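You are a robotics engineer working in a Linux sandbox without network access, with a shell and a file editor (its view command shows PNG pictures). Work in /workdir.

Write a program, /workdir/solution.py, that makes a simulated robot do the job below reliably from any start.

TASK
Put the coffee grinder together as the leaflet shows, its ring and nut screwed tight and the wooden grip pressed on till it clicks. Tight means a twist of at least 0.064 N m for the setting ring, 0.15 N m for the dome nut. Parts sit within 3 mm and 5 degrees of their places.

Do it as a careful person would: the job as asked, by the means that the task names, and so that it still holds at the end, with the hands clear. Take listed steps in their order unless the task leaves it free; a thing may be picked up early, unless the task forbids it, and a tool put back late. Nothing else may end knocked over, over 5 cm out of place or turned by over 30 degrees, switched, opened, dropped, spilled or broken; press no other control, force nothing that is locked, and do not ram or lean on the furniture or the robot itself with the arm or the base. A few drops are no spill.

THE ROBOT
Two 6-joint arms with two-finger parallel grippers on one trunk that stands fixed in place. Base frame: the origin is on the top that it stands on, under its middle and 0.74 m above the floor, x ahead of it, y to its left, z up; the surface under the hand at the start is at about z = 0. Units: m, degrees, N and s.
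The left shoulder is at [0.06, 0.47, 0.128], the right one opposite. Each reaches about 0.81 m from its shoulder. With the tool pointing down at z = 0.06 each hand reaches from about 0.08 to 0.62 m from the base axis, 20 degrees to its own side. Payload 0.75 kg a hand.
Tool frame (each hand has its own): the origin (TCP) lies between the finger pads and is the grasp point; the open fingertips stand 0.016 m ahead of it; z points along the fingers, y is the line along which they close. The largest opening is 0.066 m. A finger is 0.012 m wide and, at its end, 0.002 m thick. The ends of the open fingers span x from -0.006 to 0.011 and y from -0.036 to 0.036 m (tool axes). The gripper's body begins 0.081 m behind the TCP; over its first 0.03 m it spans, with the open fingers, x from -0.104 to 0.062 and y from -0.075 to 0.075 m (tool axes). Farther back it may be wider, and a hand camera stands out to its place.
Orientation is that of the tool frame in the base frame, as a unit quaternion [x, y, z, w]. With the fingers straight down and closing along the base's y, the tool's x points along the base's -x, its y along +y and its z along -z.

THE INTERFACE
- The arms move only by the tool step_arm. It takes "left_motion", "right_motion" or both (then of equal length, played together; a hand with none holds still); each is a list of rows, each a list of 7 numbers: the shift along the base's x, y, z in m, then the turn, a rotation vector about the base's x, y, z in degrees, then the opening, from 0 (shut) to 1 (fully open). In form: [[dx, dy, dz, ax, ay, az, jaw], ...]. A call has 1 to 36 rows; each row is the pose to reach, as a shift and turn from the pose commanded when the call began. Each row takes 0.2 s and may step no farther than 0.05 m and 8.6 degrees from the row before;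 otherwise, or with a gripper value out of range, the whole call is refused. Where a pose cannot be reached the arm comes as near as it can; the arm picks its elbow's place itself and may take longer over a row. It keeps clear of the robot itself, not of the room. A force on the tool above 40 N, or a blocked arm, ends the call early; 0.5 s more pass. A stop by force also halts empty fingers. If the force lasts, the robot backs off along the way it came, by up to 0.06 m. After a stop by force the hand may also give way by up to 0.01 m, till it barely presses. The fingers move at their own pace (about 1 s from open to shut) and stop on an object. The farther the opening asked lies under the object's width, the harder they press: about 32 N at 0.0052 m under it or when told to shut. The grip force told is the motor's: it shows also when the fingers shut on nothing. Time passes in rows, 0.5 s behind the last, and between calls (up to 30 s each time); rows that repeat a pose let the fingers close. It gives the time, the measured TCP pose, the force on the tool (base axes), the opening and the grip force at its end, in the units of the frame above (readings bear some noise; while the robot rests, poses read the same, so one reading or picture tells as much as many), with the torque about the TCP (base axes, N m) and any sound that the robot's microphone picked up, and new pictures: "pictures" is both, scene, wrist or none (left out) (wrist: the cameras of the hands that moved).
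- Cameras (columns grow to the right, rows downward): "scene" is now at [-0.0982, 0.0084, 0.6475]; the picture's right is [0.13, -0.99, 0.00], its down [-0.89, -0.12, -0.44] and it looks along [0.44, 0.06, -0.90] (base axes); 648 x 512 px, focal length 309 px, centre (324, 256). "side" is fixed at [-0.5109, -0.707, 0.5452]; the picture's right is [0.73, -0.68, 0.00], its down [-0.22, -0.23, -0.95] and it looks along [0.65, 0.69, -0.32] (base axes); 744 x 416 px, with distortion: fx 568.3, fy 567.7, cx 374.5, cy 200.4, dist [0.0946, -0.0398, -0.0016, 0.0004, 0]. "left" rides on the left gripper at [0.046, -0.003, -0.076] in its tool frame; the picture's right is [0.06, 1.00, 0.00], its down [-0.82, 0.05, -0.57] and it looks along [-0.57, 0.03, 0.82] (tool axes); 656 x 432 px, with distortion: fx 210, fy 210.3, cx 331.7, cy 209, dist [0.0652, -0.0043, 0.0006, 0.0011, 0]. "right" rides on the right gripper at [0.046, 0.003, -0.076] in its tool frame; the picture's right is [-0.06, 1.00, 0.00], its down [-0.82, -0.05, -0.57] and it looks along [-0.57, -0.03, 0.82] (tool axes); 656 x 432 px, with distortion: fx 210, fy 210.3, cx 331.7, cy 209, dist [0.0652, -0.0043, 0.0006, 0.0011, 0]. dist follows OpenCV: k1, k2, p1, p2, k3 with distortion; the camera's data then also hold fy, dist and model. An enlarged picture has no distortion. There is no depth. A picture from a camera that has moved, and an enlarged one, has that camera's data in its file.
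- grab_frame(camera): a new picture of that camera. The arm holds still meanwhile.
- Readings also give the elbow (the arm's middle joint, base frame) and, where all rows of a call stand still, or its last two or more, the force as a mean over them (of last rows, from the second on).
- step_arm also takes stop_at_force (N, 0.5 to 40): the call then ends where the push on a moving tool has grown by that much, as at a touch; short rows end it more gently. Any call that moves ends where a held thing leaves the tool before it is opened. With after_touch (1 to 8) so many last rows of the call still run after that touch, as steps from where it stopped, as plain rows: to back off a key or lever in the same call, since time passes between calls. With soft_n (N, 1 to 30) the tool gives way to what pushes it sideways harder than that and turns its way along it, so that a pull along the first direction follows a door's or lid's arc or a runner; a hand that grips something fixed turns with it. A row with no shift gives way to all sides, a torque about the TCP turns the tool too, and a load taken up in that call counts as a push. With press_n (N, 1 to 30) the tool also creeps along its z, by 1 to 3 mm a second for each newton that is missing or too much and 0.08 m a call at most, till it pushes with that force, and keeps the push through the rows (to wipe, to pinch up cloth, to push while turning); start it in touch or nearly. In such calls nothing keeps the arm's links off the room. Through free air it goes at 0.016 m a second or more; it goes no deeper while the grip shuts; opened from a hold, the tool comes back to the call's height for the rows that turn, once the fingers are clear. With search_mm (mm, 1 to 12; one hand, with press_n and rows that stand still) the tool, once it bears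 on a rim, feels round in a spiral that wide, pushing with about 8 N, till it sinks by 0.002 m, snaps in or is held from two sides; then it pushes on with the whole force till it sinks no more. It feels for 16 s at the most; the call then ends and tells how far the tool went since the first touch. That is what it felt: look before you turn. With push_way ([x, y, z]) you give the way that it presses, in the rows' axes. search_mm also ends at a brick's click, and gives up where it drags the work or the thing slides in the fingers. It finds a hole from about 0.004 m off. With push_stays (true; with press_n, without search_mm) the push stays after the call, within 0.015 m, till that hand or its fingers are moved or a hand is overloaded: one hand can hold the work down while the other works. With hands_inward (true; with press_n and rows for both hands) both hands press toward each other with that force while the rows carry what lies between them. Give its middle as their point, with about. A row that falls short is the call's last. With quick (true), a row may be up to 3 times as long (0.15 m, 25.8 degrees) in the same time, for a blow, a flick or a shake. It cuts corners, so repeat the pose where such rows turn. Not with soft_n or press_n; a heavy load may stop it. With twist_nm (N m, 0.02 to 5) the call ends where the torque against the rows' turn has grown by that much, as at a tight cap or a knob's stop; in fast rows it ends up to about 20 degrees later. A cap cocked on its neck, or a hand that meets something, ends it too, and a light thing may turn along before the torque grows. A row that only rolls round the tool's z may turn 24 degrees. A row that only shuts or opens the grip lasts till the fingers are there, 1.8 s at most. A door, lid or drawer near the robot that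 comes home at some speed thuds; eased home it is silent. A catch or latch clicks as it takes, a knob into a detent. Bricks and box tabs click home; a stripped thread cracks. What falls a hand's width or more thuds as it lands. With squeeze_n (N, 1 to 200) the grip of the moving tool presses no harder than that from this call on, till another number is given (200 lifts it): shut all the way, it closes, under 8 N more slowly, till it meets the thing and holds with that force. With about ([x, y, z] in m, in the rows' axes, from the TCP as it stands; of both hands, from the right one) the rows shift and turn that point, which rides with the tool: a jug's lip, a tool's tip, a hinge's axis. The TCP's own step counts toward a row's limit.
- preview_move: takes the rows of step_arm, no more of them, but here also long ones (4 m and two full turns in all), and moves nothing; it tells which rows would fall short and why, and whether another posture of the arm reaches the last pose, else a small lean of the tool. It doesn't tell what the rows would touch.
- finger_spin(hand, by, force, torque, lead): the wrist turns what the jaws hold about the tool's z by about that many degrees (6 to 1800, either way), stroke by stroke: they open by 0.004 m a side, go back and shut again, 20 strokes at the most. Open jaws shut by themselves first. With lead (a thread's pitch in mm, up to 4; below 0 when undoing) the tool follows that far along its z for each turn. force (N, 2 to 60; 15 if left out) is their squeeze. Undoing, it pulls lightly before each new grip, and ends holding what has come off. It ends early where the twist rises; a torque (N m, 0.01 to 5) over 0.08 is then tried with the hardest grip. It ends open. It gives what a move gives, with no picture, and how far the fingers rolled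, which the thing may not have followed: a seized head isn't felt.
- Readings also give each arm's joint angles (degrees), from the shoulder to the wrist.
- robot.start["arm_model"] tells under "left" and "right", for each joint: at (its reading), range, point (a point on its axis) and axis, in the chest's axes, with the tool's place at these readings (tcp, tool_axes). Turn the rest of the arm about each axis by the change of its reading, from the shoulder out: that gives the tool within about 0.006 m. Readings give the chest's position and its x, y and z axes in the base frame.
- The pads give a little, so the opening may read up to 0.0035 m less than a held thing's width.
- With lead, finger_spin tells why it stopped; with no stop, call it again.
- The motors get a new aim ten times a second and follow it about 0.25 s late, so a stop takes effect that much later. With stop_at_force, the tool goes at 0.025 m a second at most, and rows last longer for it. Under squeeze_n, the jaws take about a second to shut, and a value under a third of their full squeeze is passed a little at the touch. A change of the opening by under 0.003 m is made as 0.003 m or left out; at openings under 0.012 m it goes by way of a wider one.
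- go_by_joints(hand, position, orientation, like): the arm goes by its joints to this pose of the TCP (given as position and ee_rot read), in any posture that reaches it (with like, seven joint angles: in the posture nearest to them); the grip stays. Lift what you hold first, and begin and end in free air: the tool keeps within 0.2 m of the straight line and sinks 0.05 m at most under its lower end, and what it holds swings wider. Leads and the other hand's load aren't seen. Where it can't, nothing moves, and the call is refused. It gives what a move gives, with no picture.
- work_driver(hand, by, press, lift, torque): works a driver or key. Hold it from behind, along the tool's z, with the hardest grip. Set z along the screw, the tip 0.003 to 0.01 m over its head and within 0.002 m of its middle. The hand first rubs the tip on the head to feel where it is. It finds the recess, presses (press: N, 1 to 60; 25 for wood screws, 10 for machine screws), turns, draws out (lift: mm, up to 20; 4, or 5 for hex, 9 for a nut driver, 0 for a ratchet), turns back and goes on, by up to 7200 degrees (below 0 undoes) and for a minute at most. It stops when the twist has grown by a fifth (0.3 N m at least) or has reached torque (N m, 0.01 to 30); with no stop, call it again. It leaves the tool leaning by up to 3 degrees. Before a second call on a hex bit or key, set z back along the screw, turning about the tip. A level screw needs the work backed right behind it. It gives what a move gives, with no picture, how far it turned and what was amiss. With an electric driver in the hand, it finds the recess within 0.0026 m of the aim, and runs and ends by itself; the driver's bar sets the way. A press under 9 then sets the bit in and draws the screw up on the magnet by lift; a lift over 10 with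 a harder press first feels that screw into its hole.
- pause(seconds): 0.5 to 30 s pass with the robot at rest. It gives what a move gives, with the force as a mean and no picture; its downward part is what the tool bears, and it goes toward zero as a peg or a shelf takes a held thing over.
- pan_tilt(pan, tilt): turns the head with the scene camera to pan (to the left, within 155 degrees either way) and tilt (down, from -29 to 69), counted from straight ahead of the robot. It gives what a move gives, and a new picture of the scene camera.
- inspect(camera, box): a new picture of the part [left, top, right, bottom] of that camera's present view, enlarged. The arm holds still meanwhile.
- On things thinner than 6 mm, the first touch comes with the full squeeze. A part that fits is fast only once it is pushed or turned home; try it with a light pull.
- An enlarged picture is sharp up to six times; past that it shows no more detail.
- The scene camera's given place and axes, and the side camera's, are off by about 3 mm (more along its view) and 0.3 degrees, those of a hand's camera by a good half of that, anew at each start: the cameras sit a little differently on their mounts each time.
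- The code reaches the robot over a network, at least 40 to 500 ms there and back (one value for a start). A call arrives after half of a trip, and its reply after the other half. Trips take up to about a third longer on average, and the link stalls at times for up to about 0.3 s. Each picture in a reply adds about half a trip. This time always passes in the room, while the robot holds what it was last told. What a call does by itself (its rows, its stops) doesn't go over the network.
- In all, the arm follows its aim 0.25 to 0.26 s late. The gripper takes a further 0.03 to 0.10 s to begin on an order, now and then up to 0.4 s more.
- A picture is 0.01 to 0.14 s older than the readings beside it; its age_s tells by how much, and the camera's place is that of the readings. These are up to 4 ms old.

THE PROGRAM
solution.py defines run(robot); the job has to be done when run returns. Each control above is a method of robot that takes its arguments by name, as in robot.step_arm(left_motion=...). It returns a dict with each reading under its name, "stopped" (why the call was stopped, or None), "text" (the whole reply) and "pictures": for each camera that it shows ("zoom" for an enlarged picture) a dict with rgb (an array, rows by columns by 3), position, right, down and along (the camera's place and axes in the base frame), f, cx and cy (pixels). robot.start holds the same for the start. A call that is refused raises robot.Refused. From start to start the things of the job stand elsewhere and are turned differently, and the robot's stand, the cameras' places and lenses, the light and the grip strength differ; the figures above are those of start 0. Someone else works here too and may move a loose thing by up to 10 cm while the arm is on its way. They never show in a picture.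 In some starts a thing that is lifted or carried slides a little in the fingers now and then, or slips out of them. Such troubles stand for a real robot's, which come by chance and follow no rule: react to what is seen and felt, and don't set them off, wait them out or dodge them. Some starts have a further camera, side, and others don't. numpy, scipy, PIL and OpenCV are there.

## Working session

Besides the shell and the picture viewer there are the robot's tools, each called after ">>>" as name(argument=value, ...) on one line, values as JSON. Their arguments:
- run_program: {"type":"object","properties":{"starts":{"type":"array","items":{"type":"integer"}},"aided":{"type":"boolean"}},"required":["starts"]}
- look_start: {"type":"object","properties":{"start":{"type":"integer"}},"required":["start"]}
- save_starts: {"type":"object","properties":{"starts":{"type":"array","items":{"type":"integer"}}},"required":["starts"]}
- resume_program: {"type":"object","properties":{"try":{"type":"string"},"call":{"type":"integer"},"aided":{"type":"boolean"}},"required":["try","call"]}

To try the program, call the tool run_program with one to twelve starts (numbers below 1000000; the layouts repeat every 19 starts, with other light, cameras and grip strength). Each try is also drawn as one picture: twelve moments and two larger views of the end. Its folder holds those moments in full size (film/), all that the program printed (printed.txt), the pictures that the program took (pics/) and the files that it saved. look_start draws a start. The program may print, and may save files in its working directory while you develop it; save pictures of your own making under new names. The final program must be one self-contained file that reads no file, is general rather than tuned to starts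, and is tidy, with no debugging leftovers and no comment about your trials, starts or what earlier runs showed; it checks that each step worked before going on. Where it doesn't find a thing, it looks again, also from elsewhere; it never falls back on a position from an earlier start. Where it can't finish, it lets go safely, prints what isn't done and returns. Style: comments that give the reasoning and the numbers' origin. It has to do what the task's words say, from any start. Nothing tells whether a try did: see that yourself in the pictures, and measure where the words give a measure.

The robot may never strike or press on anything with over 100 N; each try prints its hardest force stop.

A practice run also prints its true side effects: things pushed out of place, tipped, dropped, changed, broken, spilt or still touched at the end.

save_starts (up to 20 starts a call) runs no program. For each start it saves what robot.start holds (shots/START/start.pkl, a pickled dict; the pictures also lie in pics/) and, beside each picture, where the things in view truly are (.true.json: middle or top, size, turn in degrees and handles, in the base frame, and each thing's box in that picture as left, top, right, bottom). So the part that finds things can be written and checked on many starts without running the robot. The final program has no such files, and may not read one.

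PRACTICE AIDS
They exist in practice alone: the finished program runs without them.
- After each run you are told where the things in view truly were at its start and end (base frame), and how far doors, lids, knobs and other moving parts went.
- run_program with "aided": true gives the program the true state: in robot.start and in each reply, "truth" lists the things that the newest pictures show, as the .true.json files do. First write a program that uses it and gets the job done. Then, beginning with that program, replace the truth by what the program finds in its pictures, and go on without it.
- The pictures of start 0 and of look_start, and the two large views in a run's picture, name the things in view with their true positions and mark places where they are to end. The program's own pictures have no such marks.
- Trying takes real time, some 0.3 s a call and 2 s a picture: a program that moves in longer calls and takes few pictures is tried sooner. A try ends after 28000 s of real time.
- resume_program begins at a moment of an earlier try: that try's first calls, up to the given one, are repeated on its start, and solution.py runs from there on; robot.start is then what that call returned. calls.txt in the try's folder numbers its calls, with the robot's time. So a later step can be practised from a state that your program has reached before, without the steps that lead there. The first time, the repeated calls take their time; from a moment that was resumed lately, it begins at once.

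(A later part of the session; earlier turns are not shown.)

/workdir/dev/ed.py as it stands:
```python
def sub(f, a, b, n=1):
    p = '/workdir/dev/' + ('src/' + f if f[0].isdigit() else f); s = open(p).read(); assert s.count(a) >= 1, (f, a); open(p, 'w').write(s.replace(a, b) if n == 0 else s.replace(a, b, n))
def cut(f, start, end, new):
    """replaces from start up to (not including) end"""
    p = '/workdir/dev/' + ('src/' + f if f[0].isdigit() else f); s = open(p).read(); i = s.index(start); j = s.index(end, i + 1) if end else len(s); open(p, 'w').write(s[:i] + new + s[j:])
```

```bash
cd /workdir/dev; cat src/10_geo.py src/20_vis.py
```

```text
import contextlib
import copy
import functools
import itertools

import numpy as np
import cv2
from scipy.spatial.transform import Rotation

rad, deg, norm = np.radians, np.degrees, np.linalg.norm
MM = 0.001
UP = np.array([0.0, 0.0, 1.0])


# ---------------------------------------------------------------------------------------------
# Poses, as 4 x 4 matrices
# ---------------------------------------------------------------------------------------------

def rot(vector):
    return cv2.Rodrigues(np.asarray(vector, float))[0]


def rotvec(matrix):
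    sine = np.array([matrix[2, 1] - matrix[1, 2], matrix[0, 2] - matrix[2, 0], matrix[1, 0] - matrix[0, 1]]) / 2
    if np.trace(matrix[:3, :3]) > 2.999:  # the filter asks for very many tiny turns
        return sine
    return Rotation.from_matrix(matrix[:3, :3]).as_rotvec()


def pose(position=(0, 0, 0), axes=None):
    out = np.eye(4)
    out[:3, 3] = position
    if axes is not None:
        out[:3, :3] = axes
    return out


def rx(angle):
    c, s = np.cos(angle), np.sin(angle)
    return np.array([[1, 0, 0], [0, c, -s], [0, s, c]])


def ry(angle):
    c, s = np.cos(angle), np.sin(angle)
    return np.array([[c, 0, s], [0, 1, 0], [-s, 0, c]])


def rz(angle):
    c, s = np.cos(angle), np.sin(angle)
    return np.array([[c, -s, 0], [s, c, 0], [0, 0, 1]])


def inv(frame):
    return pose(-frame[:3, :3].T @ frame[:3, 3], frame[:3, :3].T)


def apply(frame, points):
    return np.asarray(points, float) @ frame[:3, :3].T + frame[:3, 3]


def shifted(frame, shift):
    return pose(frame[:3, 3] + shift, frame[:3, :3])


def nudged(frame, step, about=None):
    """The frame after a shift step[:3] and a turn step[3:] about a point (its origin if none is given)."""
    about = frame[:3, 3] if about is None else about
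    turn = rot(step[3:])
    return pose(turn @ (frame[:3, 3] - about) + about + step[:3], turn @ frame[:3, :3])


def gap(start, end):
    """The step that takes one frame to another, in the form that nudged() takes."""
    return np.r_[end[:3, 3] - start[:3, 3], rotvec(end[:3, :3] @ start[:3, :3].T)]


def wrap(angle, period=2 * np.pi):
    return (angle + period / 2) % period - period / 2


def unit(vector):
    return np.asarray(vector, float) / (norm(vector, axis=-1, keepdims=True) + 1e-12)


def bearing(vector):
    return np.arctan2(vector[1], vector[0])


def yaw_of(frame):
    return bearing(frame[:3, 0])


def lean_of(frame):
    return np.arccos(np.clip(frame[2, 2], -1, 1))


def turn_between(a, b):
    """The shortest rotation that takes the direction a to the direction b."""
    return rot(unit(np.cross(a, b)) * np.arctan2(norm(np.cross(a, b)), np.dot(a, b)))
# ---------------------------------------------------------------------------------------------
# Shapes. Each solid is a stack of closed contours (mm) with equally many corners.
# ---------------------------------------------------------------------------------------------

def circle(radius, z, n=40):
    # The corners stand a little proud, so that the polygon's mean radius is the true one.
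    angle = np.arange(n) * 2 * np.pi / n
    radius = radius * (1 + (np.pi / n) ** 2 / 3)
    return np.column_stack([radius * np.cos(angle), radius * np.sin(angle), np.full(n, z)])


def lathe(profile, at=(0, 0, 0), n=40, axes=np.eye(3)):
    """A turned solid; the profile of (radius, z) runs outward, up and back in."""
    return np.array([circle(r, z, n) for r, z in profile]) @ axes.T + at


def level(outline, z):
    return np.column_stack([outline, np.full(len(outline), z)])


def slab(x0, x1, y0, y1, z0, z1, bevel=0.0):
    def outline(inset):
        return np.array([(x0 + inset, y0 + inset), (x1 - inset, y0 + inset), (x1 - inset, y1 - inset), (x0 + inset, y1 - inset)])
    middle = np.tile([(x0 + x1) / 2, (y0 + y1) / 2], (4, 1))
    sides = [(0, z0), (0, z1 - bevel), (bevel, z1)] if bevel else [(0, z0), (0, z1)]
    return np.array([level(middle, z0)] + [level(outline(i), z) for i, z in sides] + [level(middle, z1)])


def onto_square(outline, half):
    """For each corner of an outline the point of a square on the same ray from the middle."""
    return outline * half / np.abs(outline).max(axis=1, keepdims=True)


class Shape:
    """A mesh that knows which of its edges show in a picture."""

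    def __init__(self, *solids):
        corners, quads, edges, sides, self.solid_of = [], [], [], [], []
        v0 = f0 = 0
        for k, solid in enumerate(solids):
            m, n = solid.shape[:2]
            v = v0 + np.arange(m * n).reshape(m, n)
            f = f0 + np.arange((m - 1) * n).reshape(m - 1, n)
            w = np.roll(v, -1, axis=1)
            corners.append(solid.reshape(-1, 3) * MM)
            quads.append(np.stack([v[:-1], w[:-1], w[1:], v[1:]], -1).reshape(-1, 4))
            around = np.r_[f[-1:], f, f[:1]] if np.allclose(solid[0], solid[-1]) else np.r_[f[:1], f, f[-1:]]
            edges += [np.stack([v[:-1], v[1:]], -1).reshape(-1, 2), np.stack([v[:-1], w[:-1]], -1).reshape(-1, 2)]
            sides += [np.stack([f, np.roll(f, 1, axis=1)], -1).reshape(-1, 2), np.stack([around[:-2], around[1:-1]], -1).reshape(-1, 2)]
            v0, f0 = v0 + m * n, f0 + (m - 1) * n
        self.corners, quads = np.concatenate(corners), np.concatenate(quads)
        edges, sides = np.concatenate(edges), np.concatenate(sides)
        q = self.corners[quads]
        across = np.cross(q[:, 2] - q[:, 0], q[:, 3] - q[:, 1])
        self.normals = unit(across * 1e6)
        self.offsets = np.sum(self.normals * q.mean(axis=1), axis=1)
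        keep = (norm(np.diff(self.corners[edges], axis=1)[:, 0], axis=1) > 1e-6) & (norm(across, axis=1)[sides] > 1e-12).all(axis=1)
        bend = np.sum(self.normals[sides[:, 0]] * self.normals[sides[:, 1]], axis=1)
        keep &= bend < 0.9999
        self.edges, self.sides, self.sharp = edges[keep], sides[keep], bend[keep] < np.cos(rad(38))
        triangles = np.r_[quads[:, [0, 1, 2]], quads[:, [0, 2, 3]]]
        t = self.corners[triangles]
        self.triangles = triangles[norm(np.cross(t[:, 1] - t[:, 0], t[:, 2] - t[:, 0]), axis=1) > 1e-12]
        low, high = self.corners.min(axis=0), self.corners.max(axis=0)
        self.middle, self.size = (low + high) / 2, high - low
        self.reach = norm(self.corners - self.middle, axis=1).max()

    def outline(self, eye, spacing):
        """Points on the creases and silhouettes that face the eye, and the edges' directions."""
        front = (self.normals @ eye > self.offsets)[self.sides]
        rim = front[:, 0] != front[:, 1]
        use = np.flatnonzero(rim | (front[:, 0] & self.sharp))
        a, b = self.corners[self.edges[use, 0]], self.corners[self.edges[use, 1]]
        length = norm(b - a, axis=1) * norm(np.cross(unit(b - a), unit(a - eye)), axis=1)
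        end = np.cumsum(length)
        at = np.arange(spacing / 2, end[-1], spacing)
        k = np.searchsorted(end, at)
        share = 1 - (end[k] - at) / length[k]
        self.picked = use[k], share
        outward = unit(self.normals[self.sides[use[k]]].sum(axis=1))
        return a[k] + share[:, None] * (b - a)[k], unit(b - a)[k], outward, rim[use[k]]

    def hides(self, eye, points):
        """Which points lie behind the shape, seen from the eye (all in the shape's frame)."""
        hidden = np.zeros(len(points), bool)
        rays, to_middle = points - eye, self.middle - eye
        near = np.flatnonzero(norm(np.cross(unit(rays), to_middle), axis=1) < self.reach)
        if not len(near):
            return hidden
        a, b, c = (self.corners - eye)[self.triangles].transpose(1, 0, 2)
        planes = np.array([np.cross(a, b), np.cross(b, c), np.cross(c, a)])
        volume = np.sum(planes[0] * c, axis=1)
        planes = (planes[:, volume < 0] / volume[volume < 0, None]).astype(np.float32)
        for chunk in np.array_split(near, 1 + len(near) // 200):
            # The ray as a mix of the corners' rays: no weight below zero means that it passes
            # through the triangle, and a sum above one that it ends behind it.
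            u, v, w = rays[chunk].astype(np.float32) @ planes.transpose(0, 2, 1)
            hidden[chunk] = ((np.minimum(np.minimum(u, v), w) >= 0) & (u + v + w > 1.0005)).any(axis=1)
        return hidden


class Picture:
    """A picture without distortion, its lens, and the camera's pose as the robot gives it."""

    def __init__(self, data):
        self.rgb = np.ascontiguousarray(data['rgb'])
        self.f = np.array([data['f'], data.get('fy', data['f'])], float)
        self.centre = np.array([data['cx'], data['cy']], float) - PIXEL_ORIGIN
        if 'dist' in data:
            lens = np.array([[self.f[0], 0, self.centre[0]], [0, self.f[1], self.centre[1]], [0, 0, 1]])
            self.rgb = cv2.undistort(self.rgb, lens, np.array(data['dist'], float))
        axes = np.column_stack([data['right'], data['down'], data['along']])
        self.pose = pose(data['position'], Rotation.from_matrix(axes).as_matrix())
        self.size = np.array(self.rgb.shape[1::-1])
        self._slopes, self._shrunk, self._maps = {}, {}, None

    def pixels(self, points):
        """Where points given in the camera's frame show."""
        return points[..., :2] / np.maximum(points[..., 2:], 1e-4) * self.f + self.centre

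    def inside(self, pixels, margin=0):
        return ((pixels >= margin) & (pixels <= self.size - 1 - margin)).all(axis=-1)

    def slopes(self, blur):
        """The colours' change per pixel along x and y. The root lifts dark edges to match bright ones."""
        if blur not in self._slopes:
            tone = cv2.GaussianBlur(np.sqrt(self.rgb.astype(np.float32) + 12), (0, 0), blur)
            self._slopes[blur] = [cv2.Scharr(tone, cv2.CV_32F, *axis) * (blur / 32) for axis in ((1, 0), (0, 1))]
        return self._slopes[blur]

    def edge_strength(self, pixels, normals, blur):
        """How sharply the colour changes across given lines at given pixels, less any change along them."""
        grid = pixels.astype(np.float32)
        gx, gy = (cv2.remap(g, grid[..., 0], grid[..., 1], cv2.INTER_LINEAR) for g in self.slopes(blur))
        nx, ny = normals[:, None, :1].astype(np.float32), normals[:, None, 1:].astype(np.float32)
        return np.maximum(norm(gx * nx + gy * ny, axis=-1) - 1.5 * norm(gy * nx - gx * ny, axis=-1), 0)

    def shrunk(self, by):
        if by not in self._shrunk:
            small = self._shrunk[by] = copy.copy(self)
            small.size, small.f, small.centre = self.size // by, self.f / by, (self.centre + 0.5) / by - 0.5
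            small.rgb = cv2.resize(self.rgb[:small.size[1] * by, :small.size[0] * by], tuple(small.size), interpolation=cv2.INTER_AREA)
            small._slopes, small._shrunk, small._maps = {}, {}, None
        return self._shrunk[by]

    def edge_maps(self):
        """For eight directions, where an edge runs that way, spread by a pixel. The mean of the
        surroundings is taken off, so that print and wood grain don't fit everything."""
        if self._maps is None:
            gx, gy = self.slopes(0.8)
            xx, xy, yy = (np.sum(a * b, axis=2) for a, b in ((gx, gx), (gx, gy), (gy, gy)))
            self._maps = []
            for angle in np.arange(8) * np.pi / 8:
                c, s = np.cos(angle), np.sin(angle)
                across = np.maximum(c * c * xx + 2 * c * s * xy + s * s * yy, 0)
                strength = np.maximum(np.sqrt(across) - 1.3 * np.sqrt(np.maximum(xx + yy - across, 0)), 0)
                clear = strength / (strength + 2 * EDGE_FLOOR)
                clear = cv2.GaussianBlur(cv2.dilate(clear, np.ones((3, 3))), (0, 0), 0.6) + clear
                self._maps.append((clear - 0.7 * cv2.blur(clear, (15, 15))).astype(np.float32))
            self._maps = np.array(self._maps)
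        return self._maps


PIXEL_ORIGIN = 0.5


class Outline:
    """The points of a shape's edges that a camera can see. All poses are in the camera's frame."""

    def __init__(self, picture, shape, frame, others=(), step=4.0, most=500):
        self.picture = picture
        eye = inv(frame)[:3, 3]
        spacing = step * norm(shape.middle - eye) / picture.f[0]
        points, along, outward, rim = shape.outline(eye, spacing)
        self.picked = shape.picked
        seen = apply(frame, points)
        keep = np.flatnonzero(picture.inside(picture.pixels(seen), 3) & (seen[:, 2] > 0.01))
        keep = keep[::1 + len(keep) // (2 * most)]
        lifted = points + 0.12 * MM * outward
        keep = keep[~shape.hides(eye, lifted[keep])]
        self.whole = len(keep)
        for other, other_frame in others:
            back = inv(other_frame)
            keep = keep[~other.hides(back[:3, 3], apply(back @ frame, lifted[keep]))]
        self.keep = keep
        self.points, self.along, self.rim = points[keep], along[keep], rim[keep]

    def project(self, frame):
        """The points in the camera's frame, their pixels and the edges' normals in the picture."""
        seen = apply(frame, self.points)
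        pixels = self.picture.pixels(seen)
        tangent = unit(self.picture.pixels(seen + 1e-4 * self.along @ frame[:3, :3].T) - pixels)
        return seen, pixels, tangent[:, ::-1] * [-1, 1]

    def match(self, frame, radius, blur):
        """For each point the likeliest edge across it: how far off it lies, its weight, and how
        that distance changes as the point moves."""
        seen, pixels, normals = self.project(frame)
        offsets = np.linspace(-radius, radius, 2 * int(np.ceil(radius / max(0.5, blur / 2))) + 1)
        strength = self.picture.edge_strength(pixels[:, None] + offsets[:, None] * normals[:, None], normals, blur)
        before, here, after = strength[:, :-2], strength[:, 1:-1], strength[:, 2:]
        clear = here ** 2 / (here ** 2 + EDGE_FLOOR ** 2)
        merit = ((here > before) & (here >= after)) * clear * here ** 0.3 * np.exp(-2.5 * (offsets[1:-1] / radius) ** 2)
        rows, best = np.arange(len(pixels)), merit.argmax(axis=1)
        b, h, a = before[rows, best], here[rows, best], after[rows, best]
        distance = offsets[best + 1] + (offsets[1] - offsets[0]) * np.clip((a - b) / (2 * (2 * h - a - b) + 1e-9), -0.5, 0.5)
        weight = clear[rows, best] * (merit[rows, best] > 0)
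        flat = normals * self.picture.f / seen[:, 2:]
        gain = np.column_stack([flat, -np.sum(flat * seen[:, :2], axis=1) / seen[:, 2]])
        return seen, distance, weight, gain


EDGE_FLOOR = 0.12
SHAPE_ERROR = 0.2 * MM


def spread(shift, turn, axes=np.eye(3)):
    """A pose's covariance from its standard deviations (mm, degrees) along the given axes."""
    both = np.kron(np.eye(2), axes[:3, :3])
    return both @ np.diag(np.r_[np.ones(3) * shift * MM, np.ones(3) * rad(turn)] ** 2) @ both.T


def search(picture, shape, frames, radius, others=(), count=3):
    """Slides the outlines of the shape at the given poses over the picture, by up to the radius (m).
    Gives the best places as (score, pose)."""
    found = []
    for frame in frames:
        middle = apply(frame, shape.middle)
        scale = picture.f[0] / middle[2]
        small = picture.shrunk(int(max(1, min(scale * shape.reach / 22, scale * 1.5 * MM))))
        outline = Outline(small, shape, frame, others, step=1.5, most=120)
        if len(outline.points) < 12:
            continue
        _, pixels, normals = outline.project(frame)
        r = int(radius * small.f[0] / middle[2]) + 1
        maps = np.pad(small.edge_maps(), ((0, 0), (r, r), (r, r)))
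        bins = np.round(np.arctan2(normals[:, 1], normals[:, 0]) / (np.pi / 8)).astype(int) % 8
        score = np.zeros((2 * r + 1, 2 * r + 1), np.float32)
        for k, (u, v) in zip(bins, np.round(pixels).astype(int)):
            score += maps[k, v:v + 2 * r + 1, u:u + 2 * r + 1]
        rows, columns = np.nonzero(score == cv2.dilate(score, np.ones((5, 5))))
        for k in np.argsort(-score[rows, columns])[:count]:
            ray = middle / middle[2] + np.r_[(columns[k] - r, rows[k] - r) / small.f, 0]
            found.append((score[rows[k], columns[k]] / len(bins), shifted(frame, unit(ray) * norm(middle) - middle)))
    return sorted(found, key=lambda item: -item[0])[:count]


def refine(pictures, shape, frame, expected, doubt, others=(), slack=2 * MM):
    """Draws the shape's outline onto the edges in pictures taken from one place, from as far as the
    slack (m), while the expected pose pulls on it as its covariance says.
    Gives the pose, the share of the outline that lies on an edge, and what the pictures add to the
    inverse covariance."""
    prior = np.linalg.inv(doubt)
    scales = [p.f[0] / apply(frame, shape.middle)[2] for p in pictures]
    while True:
        last = slack * max(scales) <= 2.5
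        outlines = [Outline(p, shape, frame, others) for p in pictures]
        outlines = [(o, max(slack * scale, 2.5)) for o, scale in zip(outlines, scales) if len(o.points) > 8]
        if not outlines:
            return frame, 0.0, np.zeros((6, 6))
        for _ in range(3):
            told, pull, on_edge = np.zeros((6, 6)), np.zeros(6), []
            for outline, radius in outlines:
                seen, distance, weight, gain = outline.match(frame, radius, 0.8 if radius < 5 else 1.5 if radius < 12 else 3.0)
                slope = np.hstack([gain, np.cross(seen - frame[:3, 3], gain)])
                on_edge.append(weight * (np.abs(distance) < 1.5))
                # Neighbouring points err together, so a whole outline counts as some 40 readings.
                noise = (0.25 * radius) ** 2 + (SHAPE_ERROR * max(scales)) ** 2
                weight = weight / (1 + (distance / (0.3 * radius)) ** 2) / noise * min(1, 40 / len(weight))
                told += slope.T @ (weight[:, None] * slope)
                pull += slope.T @ (weight * distance)
            frame = nudged(frame, np.linalg.solve(told + prior, pull + prior @ gap(frame, expected)))
        if last:
            return frame, np.concatenate(on_edge).mean(), told
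        slack /= 2
```

```bash
cd /workdir/dev; sed -i "s|def sub(f, a, b, n=1):|def sub(f, a, b, n=1):\n    f = f if '.' in f else f + '.py'|; s|    \"\"\"replaces from start up to (not including) end\"\"\"|    f = f if '.' in f else f + '.py'|" ed.py; python3 /tmp/e.py; cat src/30_parts.py src/40_belief.py
```

```text
# ---------------------------------------------------------------------------------------------
# The parts. Sizes (mm) are measured from pictures; each part's origin is the middle of its foot.
# ---------------------------------------------------------------------------------------------

def body_solids():
    notch = np.arcsin(5 / 24)
    angles = np.r_[np.linspace(notch, np.pi / 4, 5), np.linspace(np.pi / 4, 3 * np.pi / 4, 13)[1:-1],
                   np.linspace(3 * np.pi / 4, np.pi - notch, 5)]
    half = np.r_[[(31, -5), (31, 5)], 24 * np.column_stack([np.cos(angles), np.sin(angles)])]
    pocket = np.r_[half, -half]
    edge = onto_square(pocket, 56)
    top = np.array([level(onto_square(pocket, 40), 75), level(edge, 75), level(edge, 88.8), level(pocket, 88.8),
                    level(pocket, 75), level(pocket * 0, 75)])
    rounded = np.array([(rz(k * np.pi / 2) @ ((57, 57, 0) + rz(angle) @ (3, 0, 0)))[:2] for k in range(4) for angle in rad([0, 30, 60, 90])])
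    plate = np.array([level(rounded * half / 60, z) for half, z in
                      ((0, 0), (57, 0), (58.5, 0.4), (59.6, 1.5), (60, 3), (60, 9), (59.6, 10.5), (58.5, 11.6), (57, 12), (0, 12))])
    pin = [(0, 88.8), (3, 88.8), (3, 95), (1.7, 98), (0, 98)]
    return [plate, top, slab(-48, -28.1, -48, 48, 12, 47.8), slab(28.1, 48, -48, 48, 12, 47.8), slab(-29, 29, 40, 47.9, 11, 49),
            slab(-48, 48, -48, 48, 47.8, 74.5), slab(-25, 25, -48.3, -47, 53.5, 69), lathe([(12, 75), (12, 75.2), (6.2, 75.2), (6.2, 75)], n=24),
            lathe(pin, (0, 40.1, 0), 12), lathe(pin, (0, -40.1, 0), 12)]


def drawer_solids():
    def wall(side, end):
        return np.array([(-26.85 + side, -29.6 + end), (26.85 - side, -29.6 + end), (26.85 - side, 56.6 - end), (-26.85 + side, 56.6 - end)])
    outer, inner = wall(0, 0), wall(3.3, 4.2)
    box = np.array([level(outer * 0, 0.4), level(outer, 0.4), level(outer, 33.8), level(inner, 33.8), level(inner, 3.2), level(inner * 0, 3.2)])
    knob = lathe([(0, 36.2), (3.8, 36.2), (3.8, 44.2), (8.6, 47.2), (8.6, 54.5), (5.6, 56.5), (0, 56.5)], (0, 0, 21.8), 20, rx(np.pi / 2))
    return [box, slab(-29.5, 29.5, -36.2, -29.6, 0, 40.4), knob]


def burr_solids():
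    return [lathe([(16.9, 0), (22, 0), (23, 1), (23, 23), (22, 24), (16.9, 24), (16.9, 0)]),
            slab(22, 29.4, -3.7, 3.7, 0.2, 8.3), slab(-29.4, -22, -3.7, 3.7, 0.2, 8.3)]


def shaft_solids():
    return [lathe([(0, 0), (4.5, 0), (4.5, 20), (14.85, 20), (14.85, 21.5), (8.5, 42), (4.95, 42), (4.95, 114.3), (3.95, 115.3), (0, 115.3)], n=24),
            slab(-3.4, 3.4, -3.4, 3.4, 115.3, 124), lathe([(0, 124), (2.95, 124), (2.95, 133), (1.95, 134), (0, 134)], n=20)]


def hopper_solids():
    eyelet = [(3.6, 0), (8, 0), (8, 2.6), (3.6, 2.6), (3.6, 0)]
    return [lathe([(24.1, 0), (28, 0), (28, 11), (37, 21.4), (46.9, 44), (46.9, 46), (45.1, 46), (35, 21.4), (24, 11), (24.1, 10), (24.1, 0)], n=48),
            lathe([(5.4, 32), (10.8, 32), (10.8, 52), (7.1, 52), (7.1, 60), (5.4, 60), (5.4, 32)], n=28),
            slab(9, 43.4, -4.8, 4.8, 38.6, 44.8), slab(-43.4, -9, -4.8, 4.8, 38.6, 44.8),
            lathe(eyelet, (0, 40, 0), 20), lathe(eyelet, (0, -40, 0), 20), slab(-5, 5, 26, 35, 0, 2.6), slab(-5, 5, -35, -26, 0, 2.6)]


def tube(inner, outer, height):
    return lathe([(inner, 0), (outer, 0), (outer, height), (inner, height), (inner, 0)], n=32)


def crank_solids():
    hub = circle(12, 0, 32)[:, :2]
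    hole = onto_square(hub, 3.9)
    return [np.array([level(hole, 0), level(hub, 0), level(hub, 8), level(hole, 8), level(hole, 0)]), slab(10, 76, -5.5, 5.5, 0.3, 7.8),
            lathe([(0, 0), (10.8, 0), (10.8, 7.9), (0, 7.9)], (85, 0, 0), 32),
            lathe([(0, 7.9), (3.4, 7.9), (3.4, 23.3), (2.4, 24.8), (0, 24.8)], (85, 0, 0), 16)]


def board_solids():
    return [slab(-54.8, 54.8, -109.7, 109.7, 0, 8), lathe([(0, 8), (14.7, 8), (14.7, 28), (0, 28)], (25, 80, 0), 24),
            lathe([(0, 8), (4.3, 8), (4.3, 20), (0, 20)], (-30, 80, 0), 16), slab(10, 40, -7, 1, 8, 16), slab(10, 40, -84, -76, 8, 16)]


ALL_ROUND = np.arange(0, 360, 15)


def post(radius, z0, z1, x=0, y=0):
    """Obstacles are upright blocks with rounded corners: middle, half size and the corners' radius."""
    return np.array([x, y, (z0 + z1) / 2, radius, radius, (z1 - z0) / 2, radius]) * MM


def block(x0, x1, y0, y1, z0, z1):
    return np.array([(x0 + x1) / 2, (y0 + y1) / 2, (z0 + z1) / 2, (x1 - x0) / 2, (y1 - y0) / 2, (z1 - z0) / 2, 0]) * MM


class Part:
    """A thing's look and bulk, and how it is held: the point that comes between the fingertips, its
    width there, and the ways that the hand may face (degrees from the part's x; any, if none are given).
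    Its seat is the height of its foot over the body's when it has been put on. After a fall it may rest at
    one of its tilts, which follow from its shape; foot is the height, width and facings to take it upside down."""

    def __init__(self, name, solids, blocks, hold=(0, 0, 0), width=0, facings=None, repeats=0, seat=0, tilts=(), foot=None):
        self.name, self.shape, self.blocks = name, Shape(*solids), np.array(blocks)
        self.hold, self.width, self.seat = np.array(hold) * MM, width * MM, seat * MM
        self.facings = rad(ALL_ROUND if facings is None else facings)
        self.repeats = repeats  # how often it looks the same in one turn; 0 for a round part
        self.yaws = np.linspace(0, 2 * np.pi, repeats or 24, endpoint=False)
        corners = np.unique(np.round(self.shape.corners / (4 * MM)), axis=0, return_index=True)[1]
        self.hull = self.shape.corners[corners[::1 + len(corners) // 120]]
        self.height = self.shape.size[2]
        self.tilts, self.foot = rad([0, *tilts]), foot and (foot[0] * MM, foot[1] * MM, rad(foot[2]))
        self.stances = [(rx if self.shape.size[0] > self.shape.size[1] + MM else ry)(tilt) for tilt in self.tilts]

    def width_at(self, grasp):
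        return self.foot[1] if self.foot and grasp[2, 2] > 0 else self.width

    def __repr__(self):
        return self.name


BODY = Part('grinder body', body_solids(), [block(-60, 60, -60, 60, 0, 12), block(-56, 56, -56, 56, 0, 89), post(3, 89, 98, y=40), post(3, 89, 98, y=-40)],
            (0, 40, 80), 32, (0, 180), repeats=1)
DRAWER = Part('grounds drawer', drawer_solids(), [block(-27, 27, -30, 57, 0, 34), block(-30, 30, -36, -30, 0, 41), block(-9, 9, -57, -36, 13, 31)],
              (0, -2, 28), 53.7, (90, -90), repeats=1, seat=12)
BURR = Part('ring burr', burr_solids(), [post(23, 0, 24), block(-29.5, 29.5, -4, 4, 0, 8.5)], (0, 0, 17.5), 46,
            np.r_[-60:61:15, 120:241:15], repeats=2, seat=75, tilts=(90, 180), foot=(14, 46, (60, -60, 120, -120)))
SHAFT = Part('burr shaft', shaft_solids(), [post(5, 0, 134), post(15, 20, 42)], (0, 0, 100), 10, repeats=4, seat=54, tilts=(96,))
SPRING = Part('spring', [tube(6.4, 7.8, 23.5)], [post(8, 0, 24)], (0, 0, 12), 16, seat=98, tilts=(90,))
HOPPER = Part('copper hopper', hopper_solids(), [post(47, 0, 46), post(11, 32, 52), post(7, 52, 60)], (0, 0, 40), 21.6, (0, 180),
              repeats=2, seat=88.8, tilts=(67, 161), foot=(4.5, 56, (45, -45, 135, -135)))
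RING = Part('setting ring', [lathe([(7.5, 0), (15.5, 0), (15.5, 10.2), (12.9, 10.2), (12.9, 13), (5.95, 13), (5.95, 10.5), (7.5, 10), (7.5, 0)], n=32)],
            [post(15.5, 0, 10), post(13, 10, 13)], (0, 0, 3.5), 31, seat=143.5, tilts=(90, 180), foot=(5, 31, ALL_ROUND))
WASHER = Part('star washer', [tube(5.96, 11.3, 4)] + [slab(11, 14.1, -1.66, 1.66, 0, 4) @ rz(k * np.pi / 4).T for k in range(8)],
              [post(14.2, 0, 4)], (0, 0, 0.5), 27, np.arange(8) * 45 + 22.5, repeats=8, seat=152.2)
SPACER = Part('spacer', [lathe([(6.3, 0), (8.95, 0), (8.95, 12.5), (8.55, 12.9), (6.3, 12.9), (5.5, 12.1), (5.5, 0.8), (6.3, 0)], n=32)],
              [post(9, 0, 13)], (0, 0, 4.5), 18, seat=156.2, tilts=(90,))
CRANK = Part('crank', crank_solids(), [post(12, 0, 8), block(0, 85, -5.5, 5.5, 0, 8), post(11, 0, 8, x=85), post(3.5, 8, 25, x=85)],
             (40, 0, 3), 11, (0, 180), repeats=1, seat=169.3, tilts=(90, -90, 116, -116))
NUT = Part('dome nut', [lathe([(0, 0), (12.75, 0), (12.75, 11.5), (10.9, 11.5), (9.6, 15.9), (5, 18), (0, 19)], n=32)],
           [post(13, 0, 19)], (0, 0, 4), 25.5, seat=183.7, tilts=(90, 125, 155, 175), foot=(7, 25.5, ALL_ROUND))
GRIP = Part('wooden grip', [lathe([(0, 0), (8.95, 0), (8.2, 10.8), (12.8, 15.8), (14.9, 18.9), (15.15, 27.1), (14.4, 28.8), (8, 35), (0, 36)], n=32)],
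            [post(9, 0, 12), post(15.5, 12, 36)], (0, 0, 20), 30.2, seat=177.3, tilts=(73, 88, 135, 177), foot=(25, 30.2, ALL_ROUND))
BOARD = Part('parts board', board_solids(), [block(-55, 55, -110, 110, 0, 8), post(15, 8, 29, 25, 80), post(4.5, 8, 24, -30, 80), post(8, 8, 18, -30, 20),
                                             post(4.5, 8, 28, -30, 20), block(10, 40, -7, 1, 8, 16), block(10, 40, -84, -76, 8, 16)], repeats=1)
PARTS = [BODY, DRAWER, BURR, SHAFT, SPRING, HOPPER, RING, WASHER, SPACER, CRANK, NUT, GRIP]


def finger_section(z, opening):
    """A finger's cross section (mm, tool frame). It is a wedge, and its inner face falls back behind the tip."""
    back = 16 - z
    inner, outer = opening / MM / 2 + 0.1 * back, opening / MM / 2 + min(0.62 + 0.48 * back, 34)
    x0, x1 = -1.5 - 0.36 * back, 8.6 + 0.19 * back + 0.5 * max(back - 60, 0)
    return np.array([(x0, inner, z), (x1, inner, z), (x1, outer, z), (x0, outer, z)])


@functools.cache
def fingers(opening, length=90):
    sections = [finger_section(16 - back, opening) for back in sorted({length, min(length, 60), 0}, reverse=True)]
    solid = np.array(sections + [np.tile(sections[-1].mean(axis=0), (4, 1))])
    return Shape(solid, (solid * [1, -1, 1])[:, ::-1])
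# ---------------------------------------------------------------------------------------------
# What is known, and how well
# ---------------------------------------------------------------------------------------------

class Noting(dict):
    """Values that note which of them are read."""

    def __init__(self, values):
        super().__init__(values)
        self.read = set()

    def __getitem__(self, key):
        self.read.add(key)
        return super().__getitem__(key)


class Belief:
    """An extended Kalman filter over named poses and six-vectors. The parts, the cameras' mounts and
    the arms' errors are all in it, so each picture of a part also calibrates the arm that took it."""

    def __init__(self):
        self.values, self.slots, self.cov = {}, {}, np.zeros((0, 0))

    def put(self, key, value, cov):
        if key not in self.slots:
            self.slots[key] = slice(len(self.cov), len(self.cov) + 6)
            self.cov = np.pad(self.cov, (0, 6))
        slot = self.slots[key]
        self.values[key] = value
        self.cov[slot, :] = self.cov[:, slot] = 0
        self.cov[slot, slot] = cov

    def loosen(self, key, cov, pivot=(0, 0, 0)):
        """Adds doubt to a pose; its turns are about a point of the thing itself."""
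        lever = np.eye(6)
        lever[:3, 3:] = np.cross(np.eye(3), self.values[key][:3, :3] @ pivot)
        self.cov[self.slots[key], self.slots[key]] += lever @ cov @ lever.T

    @staticmethod
    def moved(value, step):
        return nudged(value, step) if value.ndim == 2 else value + step

    def linear(self, function):
        """The pose that the function makes of the values, and how it changes with them."""
        values = Noting(self.values)
        frame, slope = function(values), np.zeros((6, len(self.cov)))
        for key in values.read:
            steps = [function({**self.values, key: self.moved(self.values[key], step)}) for step in np.eye(6) * 1e-4]
            slope[:, self.slots[key]] = np.transpose([gap(frame, step) for step in steps]) / 1e-4
        return frame, slope

    def expect(self, function):
        frame, slope = self.linear(function)
        return frame, slope @ self.cov @ slope.T

    def derive(self, key, function):
        """Replaces a pose by a function of the values, as when a part changes hands."""
        frame, slope = self.linear(function)
        slot, shared = self.slots[key], slope @ self.cov
        self.values[key] = frame
        self.cov[slot, :], self.cov[:, slot] = shared, shared.T
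        self.cov[slot, slot] = shared @ slope.T

    def learn(self, function, seen, told, pull=np.zeros(6), slop=np.zeros((6, 6))):
        """Takes in that the function's pose is near the one seen, with the inverse covariance told.
        The pull is the likelihood's gradient there, and the slop what the function leaves out."""
        before, change = self.values, np.zeros(len(self.cov))
        for _ in range(3):
            frame, slope = self.linear(function)
            gain = self.cov @ slope.T @ np.linalg.inv(np.eye(6) + told @ (slope @ self.cov @ slope.T + slop))
            change = gain @ (told @ (gap(frame, seen) + slope @ change) + pull)
            self.values = {key: self.moved(value, change[self.slots[key]]) for key, value in before.items()}
        self.cov = self.cov - gain @ told @ slope @ self.cov
        self.cov = (self.cov + self.cov.T) / 2
```

```bash
cd /workdir/dev; cat src/50_arm.py
```

```text
# ---------------------------------------------------------------------------------------------
# The arms
# ---------------------------------------------------------------------------------------------

# Link lengths (m) and joint ranges from the arm model. The ranges are cut by a few degrees,
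# since the aims lead the joints. The robot refuses to swing a shoulder inward beyond 77 degrees.
UPPER_ARM, FOREARM, HAND = np.array([0.06, 0, 0.3]), 0.3, 0.1997
LOWEST, HIGHEST = rad([-100, -45, 27, -170, 8, -162]), rad([76.3, 66, 172, 170, 120, 162])
FOLDED = rad([-14.5, 89.3, 0, 105.2])  # the middle joints when the hand is high and near its shoulder
WIDEST = 0.066
GRIP_POINT = np.array([0.0025, 0, 0.0145])  # in the tool frame, just behind the middle of the fingertips
CAMERA_PLACE = {'left': (0.0465, -0.0028, -0.0761), 'right': (0.0464, 0.0028, -0.0761)}


class Trouble(Exception):
    """A step didn't go as planned."""


def hand_at(point, facing, lean=0.0):
    """The tool's pose with the fingertips at a point, pointing down but leaning the way it faces.
    The hand's camera is at its back and looks that way."""
    axes = rz(facing) @ ry(np.pi - lean)
    return pose(point - axes @ GRIP_POINT, axes)


@functools.cache
def hand_balls(opening):
    """The hand as balls (x, y, z, radius) in the tool frame."""
    balls = []
    for z in (16, 10, 2, -8, -20, -34, -48, -62, -76):
        corners = finger_section(z, opening)
        for x, y, _ in np.r_[corners, (corners[::2] + corners[1::2]) / 2]:
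            balls += [(x, y, z, 0.04 * (16 - z)), (x, -y, z, 0.04 * (16 - z))]
    balls += [(x, y, -96, 20) for x in (-20, 20) for y in range(-63, 64, 21)]  # the rail
    balls += [(x, y, -100, 24) for x in (-85, -60, -35) for y in (-10, 10)] + [(-75, 0, -135, 30)]  # the bracket
    balls += [(46, 0, -84, 23)] + [(0, 0, z, 42) for z in (-130, -165, -200)]  # the camera and the wrist
    return np.array(balls) * MM


class Arm:
    """One arm. Its joints are read with errors of several degrees, which the belief learns; poses here are true ones."""

    def __init__(self, cell, name):
        self.cell, self.name, self.side = cell, name, -1 if name == 'left' else 1
        self.shoulder = np.array([0.06, -0.47 * self.side, 0.128])
        self.command, self.command_known = self.reading(), False
        self.opening, self.load, self.calibrated = WIDEST, None, False
        self.trim, self.trim_doubt = np.zeros((6, 2)), np.tile(np.diag(rad([0.15, 0.1]) ** 2), (6, 1, 1))
        camera = Picture(cell.robot.start['pictures'][name]).pose
        self.mount = pose(CAMERA_PLACE[name], (inv(self.reading()) @ camera)[:3, :3])
        self.picture_offsets = [gap(camera @ inv(self.mount), self.reading())]
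        cell.belief.put(name + ' joints', np.zeros(6), np.diag(rad([0.5, 0.5, 0.5, 2.5, 3, 2.5]) ** 2))
        cell.belief.put(name + ' base', np.eye(4), spread([9, 9, 4], 0.05))
        cell.belief.put(name + ' camera', self.mount, spread(1.7, 0.2))

    def __repr__(self):
        return self.name + ' hand'

    # Kinematics

    def links(self, q):
        """The elbow's place and the tool's pose."""
        heading = rz(self.side * q[0])
        elbow = self.shoulder + heading @ ry(q[1]) @ UPPER_ARM
        forearm = heading @ ry(q[1] + q[2])
        axes = forearm @ rz(self.side * q[3]) @ ry(q[4]) @ rz(self.side * q[5])
        return elbow, pose(elbow + FOREARM * forearm[:, 2] + HAND * axes[:, 2], axes)

    def solve(self, frame):
        """The joint angles for a pose, with the elbow up. Out of reach the arm is stretched."""
        wrist = frame[:3, 3] - HAND * frame[:3, 2] - self.shoulder
        upper, crook = norm(UPPER_ARM), np.arctan2(UPPER_ARM[0], UPPER_ARM[2])
        bend = np.arccos(np.clip((wrist @ wrist - upper ** 2 - FOREARM ** 2) / (2 * upper * FOREARM), -1, 1))
        rise = np.arctan2(norm(wrist[:2]), wrist[2]) - np.arctan2(FOREARM * np.sin(bend), upper + FOREARM * np.cos(bend))
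        rest = (rz(bearing(wrist)) @ ry(rise + bend)).T @ frame[:3, :3]
        return np.array([self.side * bearing(wrist), rise - crook, bend + crook, self.side * bearing(rest[:2, 2]),
                         np.arccos(np.clip(rest[2, 2], -1, 1)), self.side * np.arctan2(rest[2, 1], -rest[2, 0])])

    def reading(self):
        now = self.cell.readings
        return pose(now[self.name + '_position'], Rotation.from_quat(now[self.name + '_ee_rot']).as_matrix())

    def joints(self):
        return self.solve(self.reading())

    def width(self):
        return self.cell.readings[self.name + '_grip_width']

    def tool(self, q=None, values=None):
        values = self.cell.belief.values if values is None else values
        q = self.joints() if q is None else q
        return values[self.name + ' base'] @ self.links(q + values[self.name + ' joints'])[1]

    def joints_for(self, frame):
        values = self.cell.belief.values
        return self.solve(inv(values[self.name + ' base']) @ frame) - values[self.name + ' joints']

    def reaches(self, frame):
        q = self.joints_for(frame)
        return bool(np.all((q > LOWEST) & (q < HIGHEST)))

    def balls(self, q, opening, load=None):
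        """The forearm, the hand and what it holds (a part and its pose in the hand) as balls in the room."""
        balls = hand_balls(round(opening, 3))
        if load:
            balls = np.r_[balls, np.column_stack([apply(load[1], load[0].hull), np.zeros(len(load[0].hull))])]
        tool, elbow = self.tool(q), self.links(q)[0]
        forearm = np.linspace(apply(tool, (0, 0, -HAND)), elbow, 7)[1:]
        return np.r_[np.column_stack([apply(tool, balls[:, :3]), balls[:, 3]]), np.column_stack([forearm, np.full(6, 0.032)])]

    def carried(self):
        return (self.load, self.cell.belief.values[self.load]) if self.load else None

    # Motion

    def lag(self, q, ways):
        """How far each joint comes to rest from its aim after moving up (1), down (-1) or not at all.
        Sag and friction grow with the weight on the shoulder and the elbow; the trim is learned on the way."""
        out = 0.06 * np.cos(q[1]) + 0.3 * np.sin(q[1]) + 0.3 * np.sin(q[1] + q[2])
        fore = 0.3 * np.sin(q[1] + q[2])
        sag = rad([0, 0.33 + 1.95 * out, 1.3 * fore, 0, 0, 0])
        friction = rad([0.18, 0.17 + 1.95 * out, 0.12 + 1.1 * fore, 0.17, 0.28, 0.25])
        return sag + self.trim[:, 0] - ways * (friction + self.trim[:, 1])

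    def send(self, frames, **options):
        """Commands the poses in turn. Tells whether the arm went through them all."""
        dense = [self.command]
        for frame in frames:
            start, step = dense[-1], gap(dense[-1], frame)
            count = int(max(norm(step[:3]) / 0.048, norm(step[3:]) / rad(8.4))) + 1
            dense += [nudged(start, step * (k + 1) / count) for k in range(count)]
        for first in range(1, len(dense), 21):  # less than half a turn in one call
            chunk = dense[first:first + 21]
            steps = [gap(self.command, frame) for frame in chunk]
            rows = [[*step[:3].tolist(), *deg(step[3:]).tolist(), float(self.opening / WIDEST)] for step in steps]
            reply = self.cell.call('step_arm', **{self.name + '_motion': rows}, **options)
            self.command = chunk[-1]
            if self.load and self.width() < self.load.width / 3:
                self.command, self.command_known, part = self.reading(), False, self.load
                self.cell.lose(part)
                raise Trouble(f'the {part} has slipped out of the fingers')
            if reply['stopped'] or 'out of reach' in reply['text']:
                self.command, self.command_known = self.reading(), False
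                return False
            if 'press_n' in options:
                self.command, self.command_known = self.reading(), False
        return True

    def follow(self, path, free=True, **options):
        """Takes the joints along a path, each aim leading its joint by the lag. At the end the aims
        go to where the joints carry no friction, or they would creep on."""
        start = at = self.joints()
        ways, aims = np.zeros(6), []
        for q in path:
            moves = np.abs(q - at) > rad(0.05)
            ways, at = np.where(moves, np.sign(q - at), ways), np.where(moves, q, at)
            aims.append(at - self.lag(at, ways))
        aims += [aims[-1]] * 2 + [at - self.lag(at, 0)]
        done = self.send([self.links(q)[1] for q in aims], **options)
        self.trim_doubt += np.diag(rad([0.02, 0.015]) ** 2) * (1 + 30 * np.abs(at - start)[1:3].sum())
        if done and free:
            # A Kalman step for each joint that was to move; every move also ends 0.12 degrees off at random.
            slope = np.column_stack([np.abs(ways), -ways])
            shared = np.einsum('jab,jb->ja', self.trim_doubt, slope)
            gain = shared / (np.sum(shared * slope, axis=1, keepdims=True) + rad(0.12) ** 2)
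            self.trim += gain * np.clip(self.joints() - at, -rad(0.8), rad(0.8))[:, None]
            self.trim_doubt -= gain[:, :, None] * shared[:, None]
        return done

    def line(self, frame, speed=0.1, **options):
        """Goes straight to a pose."""
        start = self.tool()
        step = gap(start, frame)
        count = int(max(norm(step[:3]) / (0.2 * speed), norm(step[3:]) / rad(6))) + 1
        path = [self.joints_for(nudged(start, step * (k + 1) / count)) for k in range(count)]
        if np.any(np.abs(np.diff([self.joints()] + path, axis=0)) > rad(40)) or np.any((path < LOWEST - rad(5)) | (path > HIGHEST + rad([0.7, 3, 3, 3, 3, 3]))):
            raise Trouble(f'the {self} cannot go straight there')
        return self.follow(path, **options)

    def miss(self, frame, point=GRIP_POINT):
        """How far a point of the tool is from where it would be at the given pose."""
        return apply(self.tool(), point) - apply(frame, point)

    def settle(self, frame, within, point=GRIP_POINT, height=1.5 * MM, tries=6):
        """Every move ends about half a millimetre off at random, so it is repeated till it is good."""
        for _ in range(tries):
            miss = self.miss(frame, point)
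            if norm(miss[:2]) < within and abs(miss[2]) < height and norm(gap(self.tool(), frame)[3:]) < rad(0.8):
                return True
            if not self.line(frame):
                raise Trouble(f'the {self} met something')
        return False

    def grip(self, opening, squeeze=200):
        self.opening = float(np.clip(opening, 0, WIDEST))
        self.send([self.command] * 2, squeeze_n=squeeze)
        self.trim_doubt[1:3, 0, 0] += rad(0.15) ** 2  # the load may change

    def roll(self):
        return self.side * self.joints()[5]

    def turn(self, angle, **options):
        """Rolls the last joint alone, so that the hand stays where it is."""
        count = int(abs(angle) / rad(7)) + 1
        return self.send([self.command @ pose(axes=rz(each)) for each in np.linspace(0, angle, count + 1)[1:]] + [self.command @ pose(axes=rz(angle))], **options)

    def bears(self):
        """The upward force on the tool."""
        return self.cell.readings[self.name + '_contact_force'][2]

    def twist(self):
        """The torque against a clockwise turn, as the motors tell it."""
        return -np.dot(self.cell.readings[self.name + '_wrist_torque'], self.reading()[:3, 2])

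    def resume(self):
        """After a stop the commanded pose isn't known well; a move by joints sets it anew."""
        if not self.command_known:
            q = self.joints()
            frame = self.links(q - self.lag(q, 0))[1]
            like = deg(np.insert(q, 2, 0)).tolist()
            try:
                self.cell.call('go_by_joints', hand=self.name, position=frame[:3, 3].tolist(),
                               orientation=Rotation.from_matrix(frame[:3, :3]).as_quat().tolist(), like=like)
                self.command, self.command_known = frame, True
            except self.cell.robot.Refused:
                pass

    # Finding a way

    def room(self, path):
        """The least distance to anything at each of the joint angles."""
        opening = max(self.width(), self.opening)
        return self.cell.distance(np.array([self.balls(q, opening, self.carried()) for q in path]), (self,))

    def raised(self, q, height, bow):
        """Joint angles that lift the tool to a height, drawn in as far as that takes. It rises
        straight (0), or in a bow toward the shoulder (1) or away from the grinder (2)."""
        frame, corners = self.tool(q), [q]
        inward = unit((self.shoulder - frame[:3, 3]) * (1, 1, 0))
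        if bow:
            frame = shifted(frame, 0.05 * (inward if bow == 1 else unit((frame - self.cell.frame_of(BODY))[:3, 3] * (1, 1, 0))))
        rise = max(height - frame[2, 3], 0)
        for up in np.linspace(0, rise, int(np.ceil(rise / 0.075)) + 1)[1:]:
            frames = (shifted(frame, UP * up + inward * back) for back in np.arange(0, 0.3, 0.03))
            corners += [self.joints_for(each) for each in itertools.islice(filter(self.reaches, frames), 1)]
        return corners

    def between(self, corners):
        """Joint angles along the corners, in steps that fit a row."""
        path = []
        for a, b in zip(corners, corners[1:]):
            marks = [self.links(q)[1] for q in np.linspace(a, b, 7)]
            steps = np.array([gap(*pair) for pair in zip(marks, marks[1:])])
            count = int(6 * max(norm(steps[:, :3], axis=1).max() / 0.042, norm(steps[:, 3:], axis=1).max() / rad(8))) + 1
            path += list(np.linspace(a, b, count + 1)[1:]) if np.abs(a - b).max() > 1e-6 else []
        return path or [corners[-1]]

    def way_to(self, goal):
        """The lowest way that keeps 25 mm from everything, or else the widest. Near its ends it may be as tight as they are."""
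        start = self.joints()
        ends = self.room([start, goal])
        places = [self.tool(q)[:3, 3] for q in (start, goal)]
        options = []
        for bow, height, route in itertools.product(range(2 + (BODY in self.cell.carriers)), (0, *np.arange(0.1, 0.4, 0.04)), range(3)):
            up, down = self.raised(start, height, bow), self.raised(goal, height, bow)[::-1]
            far, near = sorted((up[-1], down[0]), key=lambda q: -q[1])
            # Straight across, or swinging round at the shorter reach, or folded up as when parked.
            across = [[], [np.r_[far[0], near[1:]]], [np.r_[q[0], FOLDED, q[5]] for q in (up[-1], down[0])]][route]
            path = self.between(up + across + down)
            checks = np.array([q for pair in zip([start] + path, path) for q in np.linspace(*pair, 3)[1:]])
            passed = np.array([self.tool(q)[:3, 3] for q in checks])
            needed = np.min([end - 3 * MM + 0.08 * norm(passed - place, axis=1) for end, place in zip(ends, places)], axis=0)
            room = self.room(checks)
            options.append((np.min(room - np.minimum(needed, 0.025)), room.min(), path))
            if options[-1][0] >= 0:
                break
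        spare, least, path = max(options, key=lambda option: option[0])
        if spare < -0.012 and least < 0.004:
            raise Trouble(f'the {self} finds no free way')
        return path

    def travel(self, frame, opening=None):
        """Goes to a pose through free air."""
        if not self.reaches(frame):
            raise Trouble(f'the {self} does not reach there')
        self.resume()
        if opening is not None and not self.load:
            self.opening = min(opening, WIDEST)
        path = self.way_to(self.joints_for(frame))
        before = path[-2] if len(path) > 1 else self.joints()
        if not self.follow(path[:-1] + [before + (path[-1] - before) * share for share in (0.6, 0.9, 1)]):
            raise Trouble(f'the {self} was stopped on its way')

    def park(self):
        """Swings the hand out to its own side, where it hides nothing from the head."""
        frame = self.tool(np.r_[rad(-50), FOLDED, 0])
        if norm(self.miss(frame)) > 0.05:
            self.travel(frame)
```

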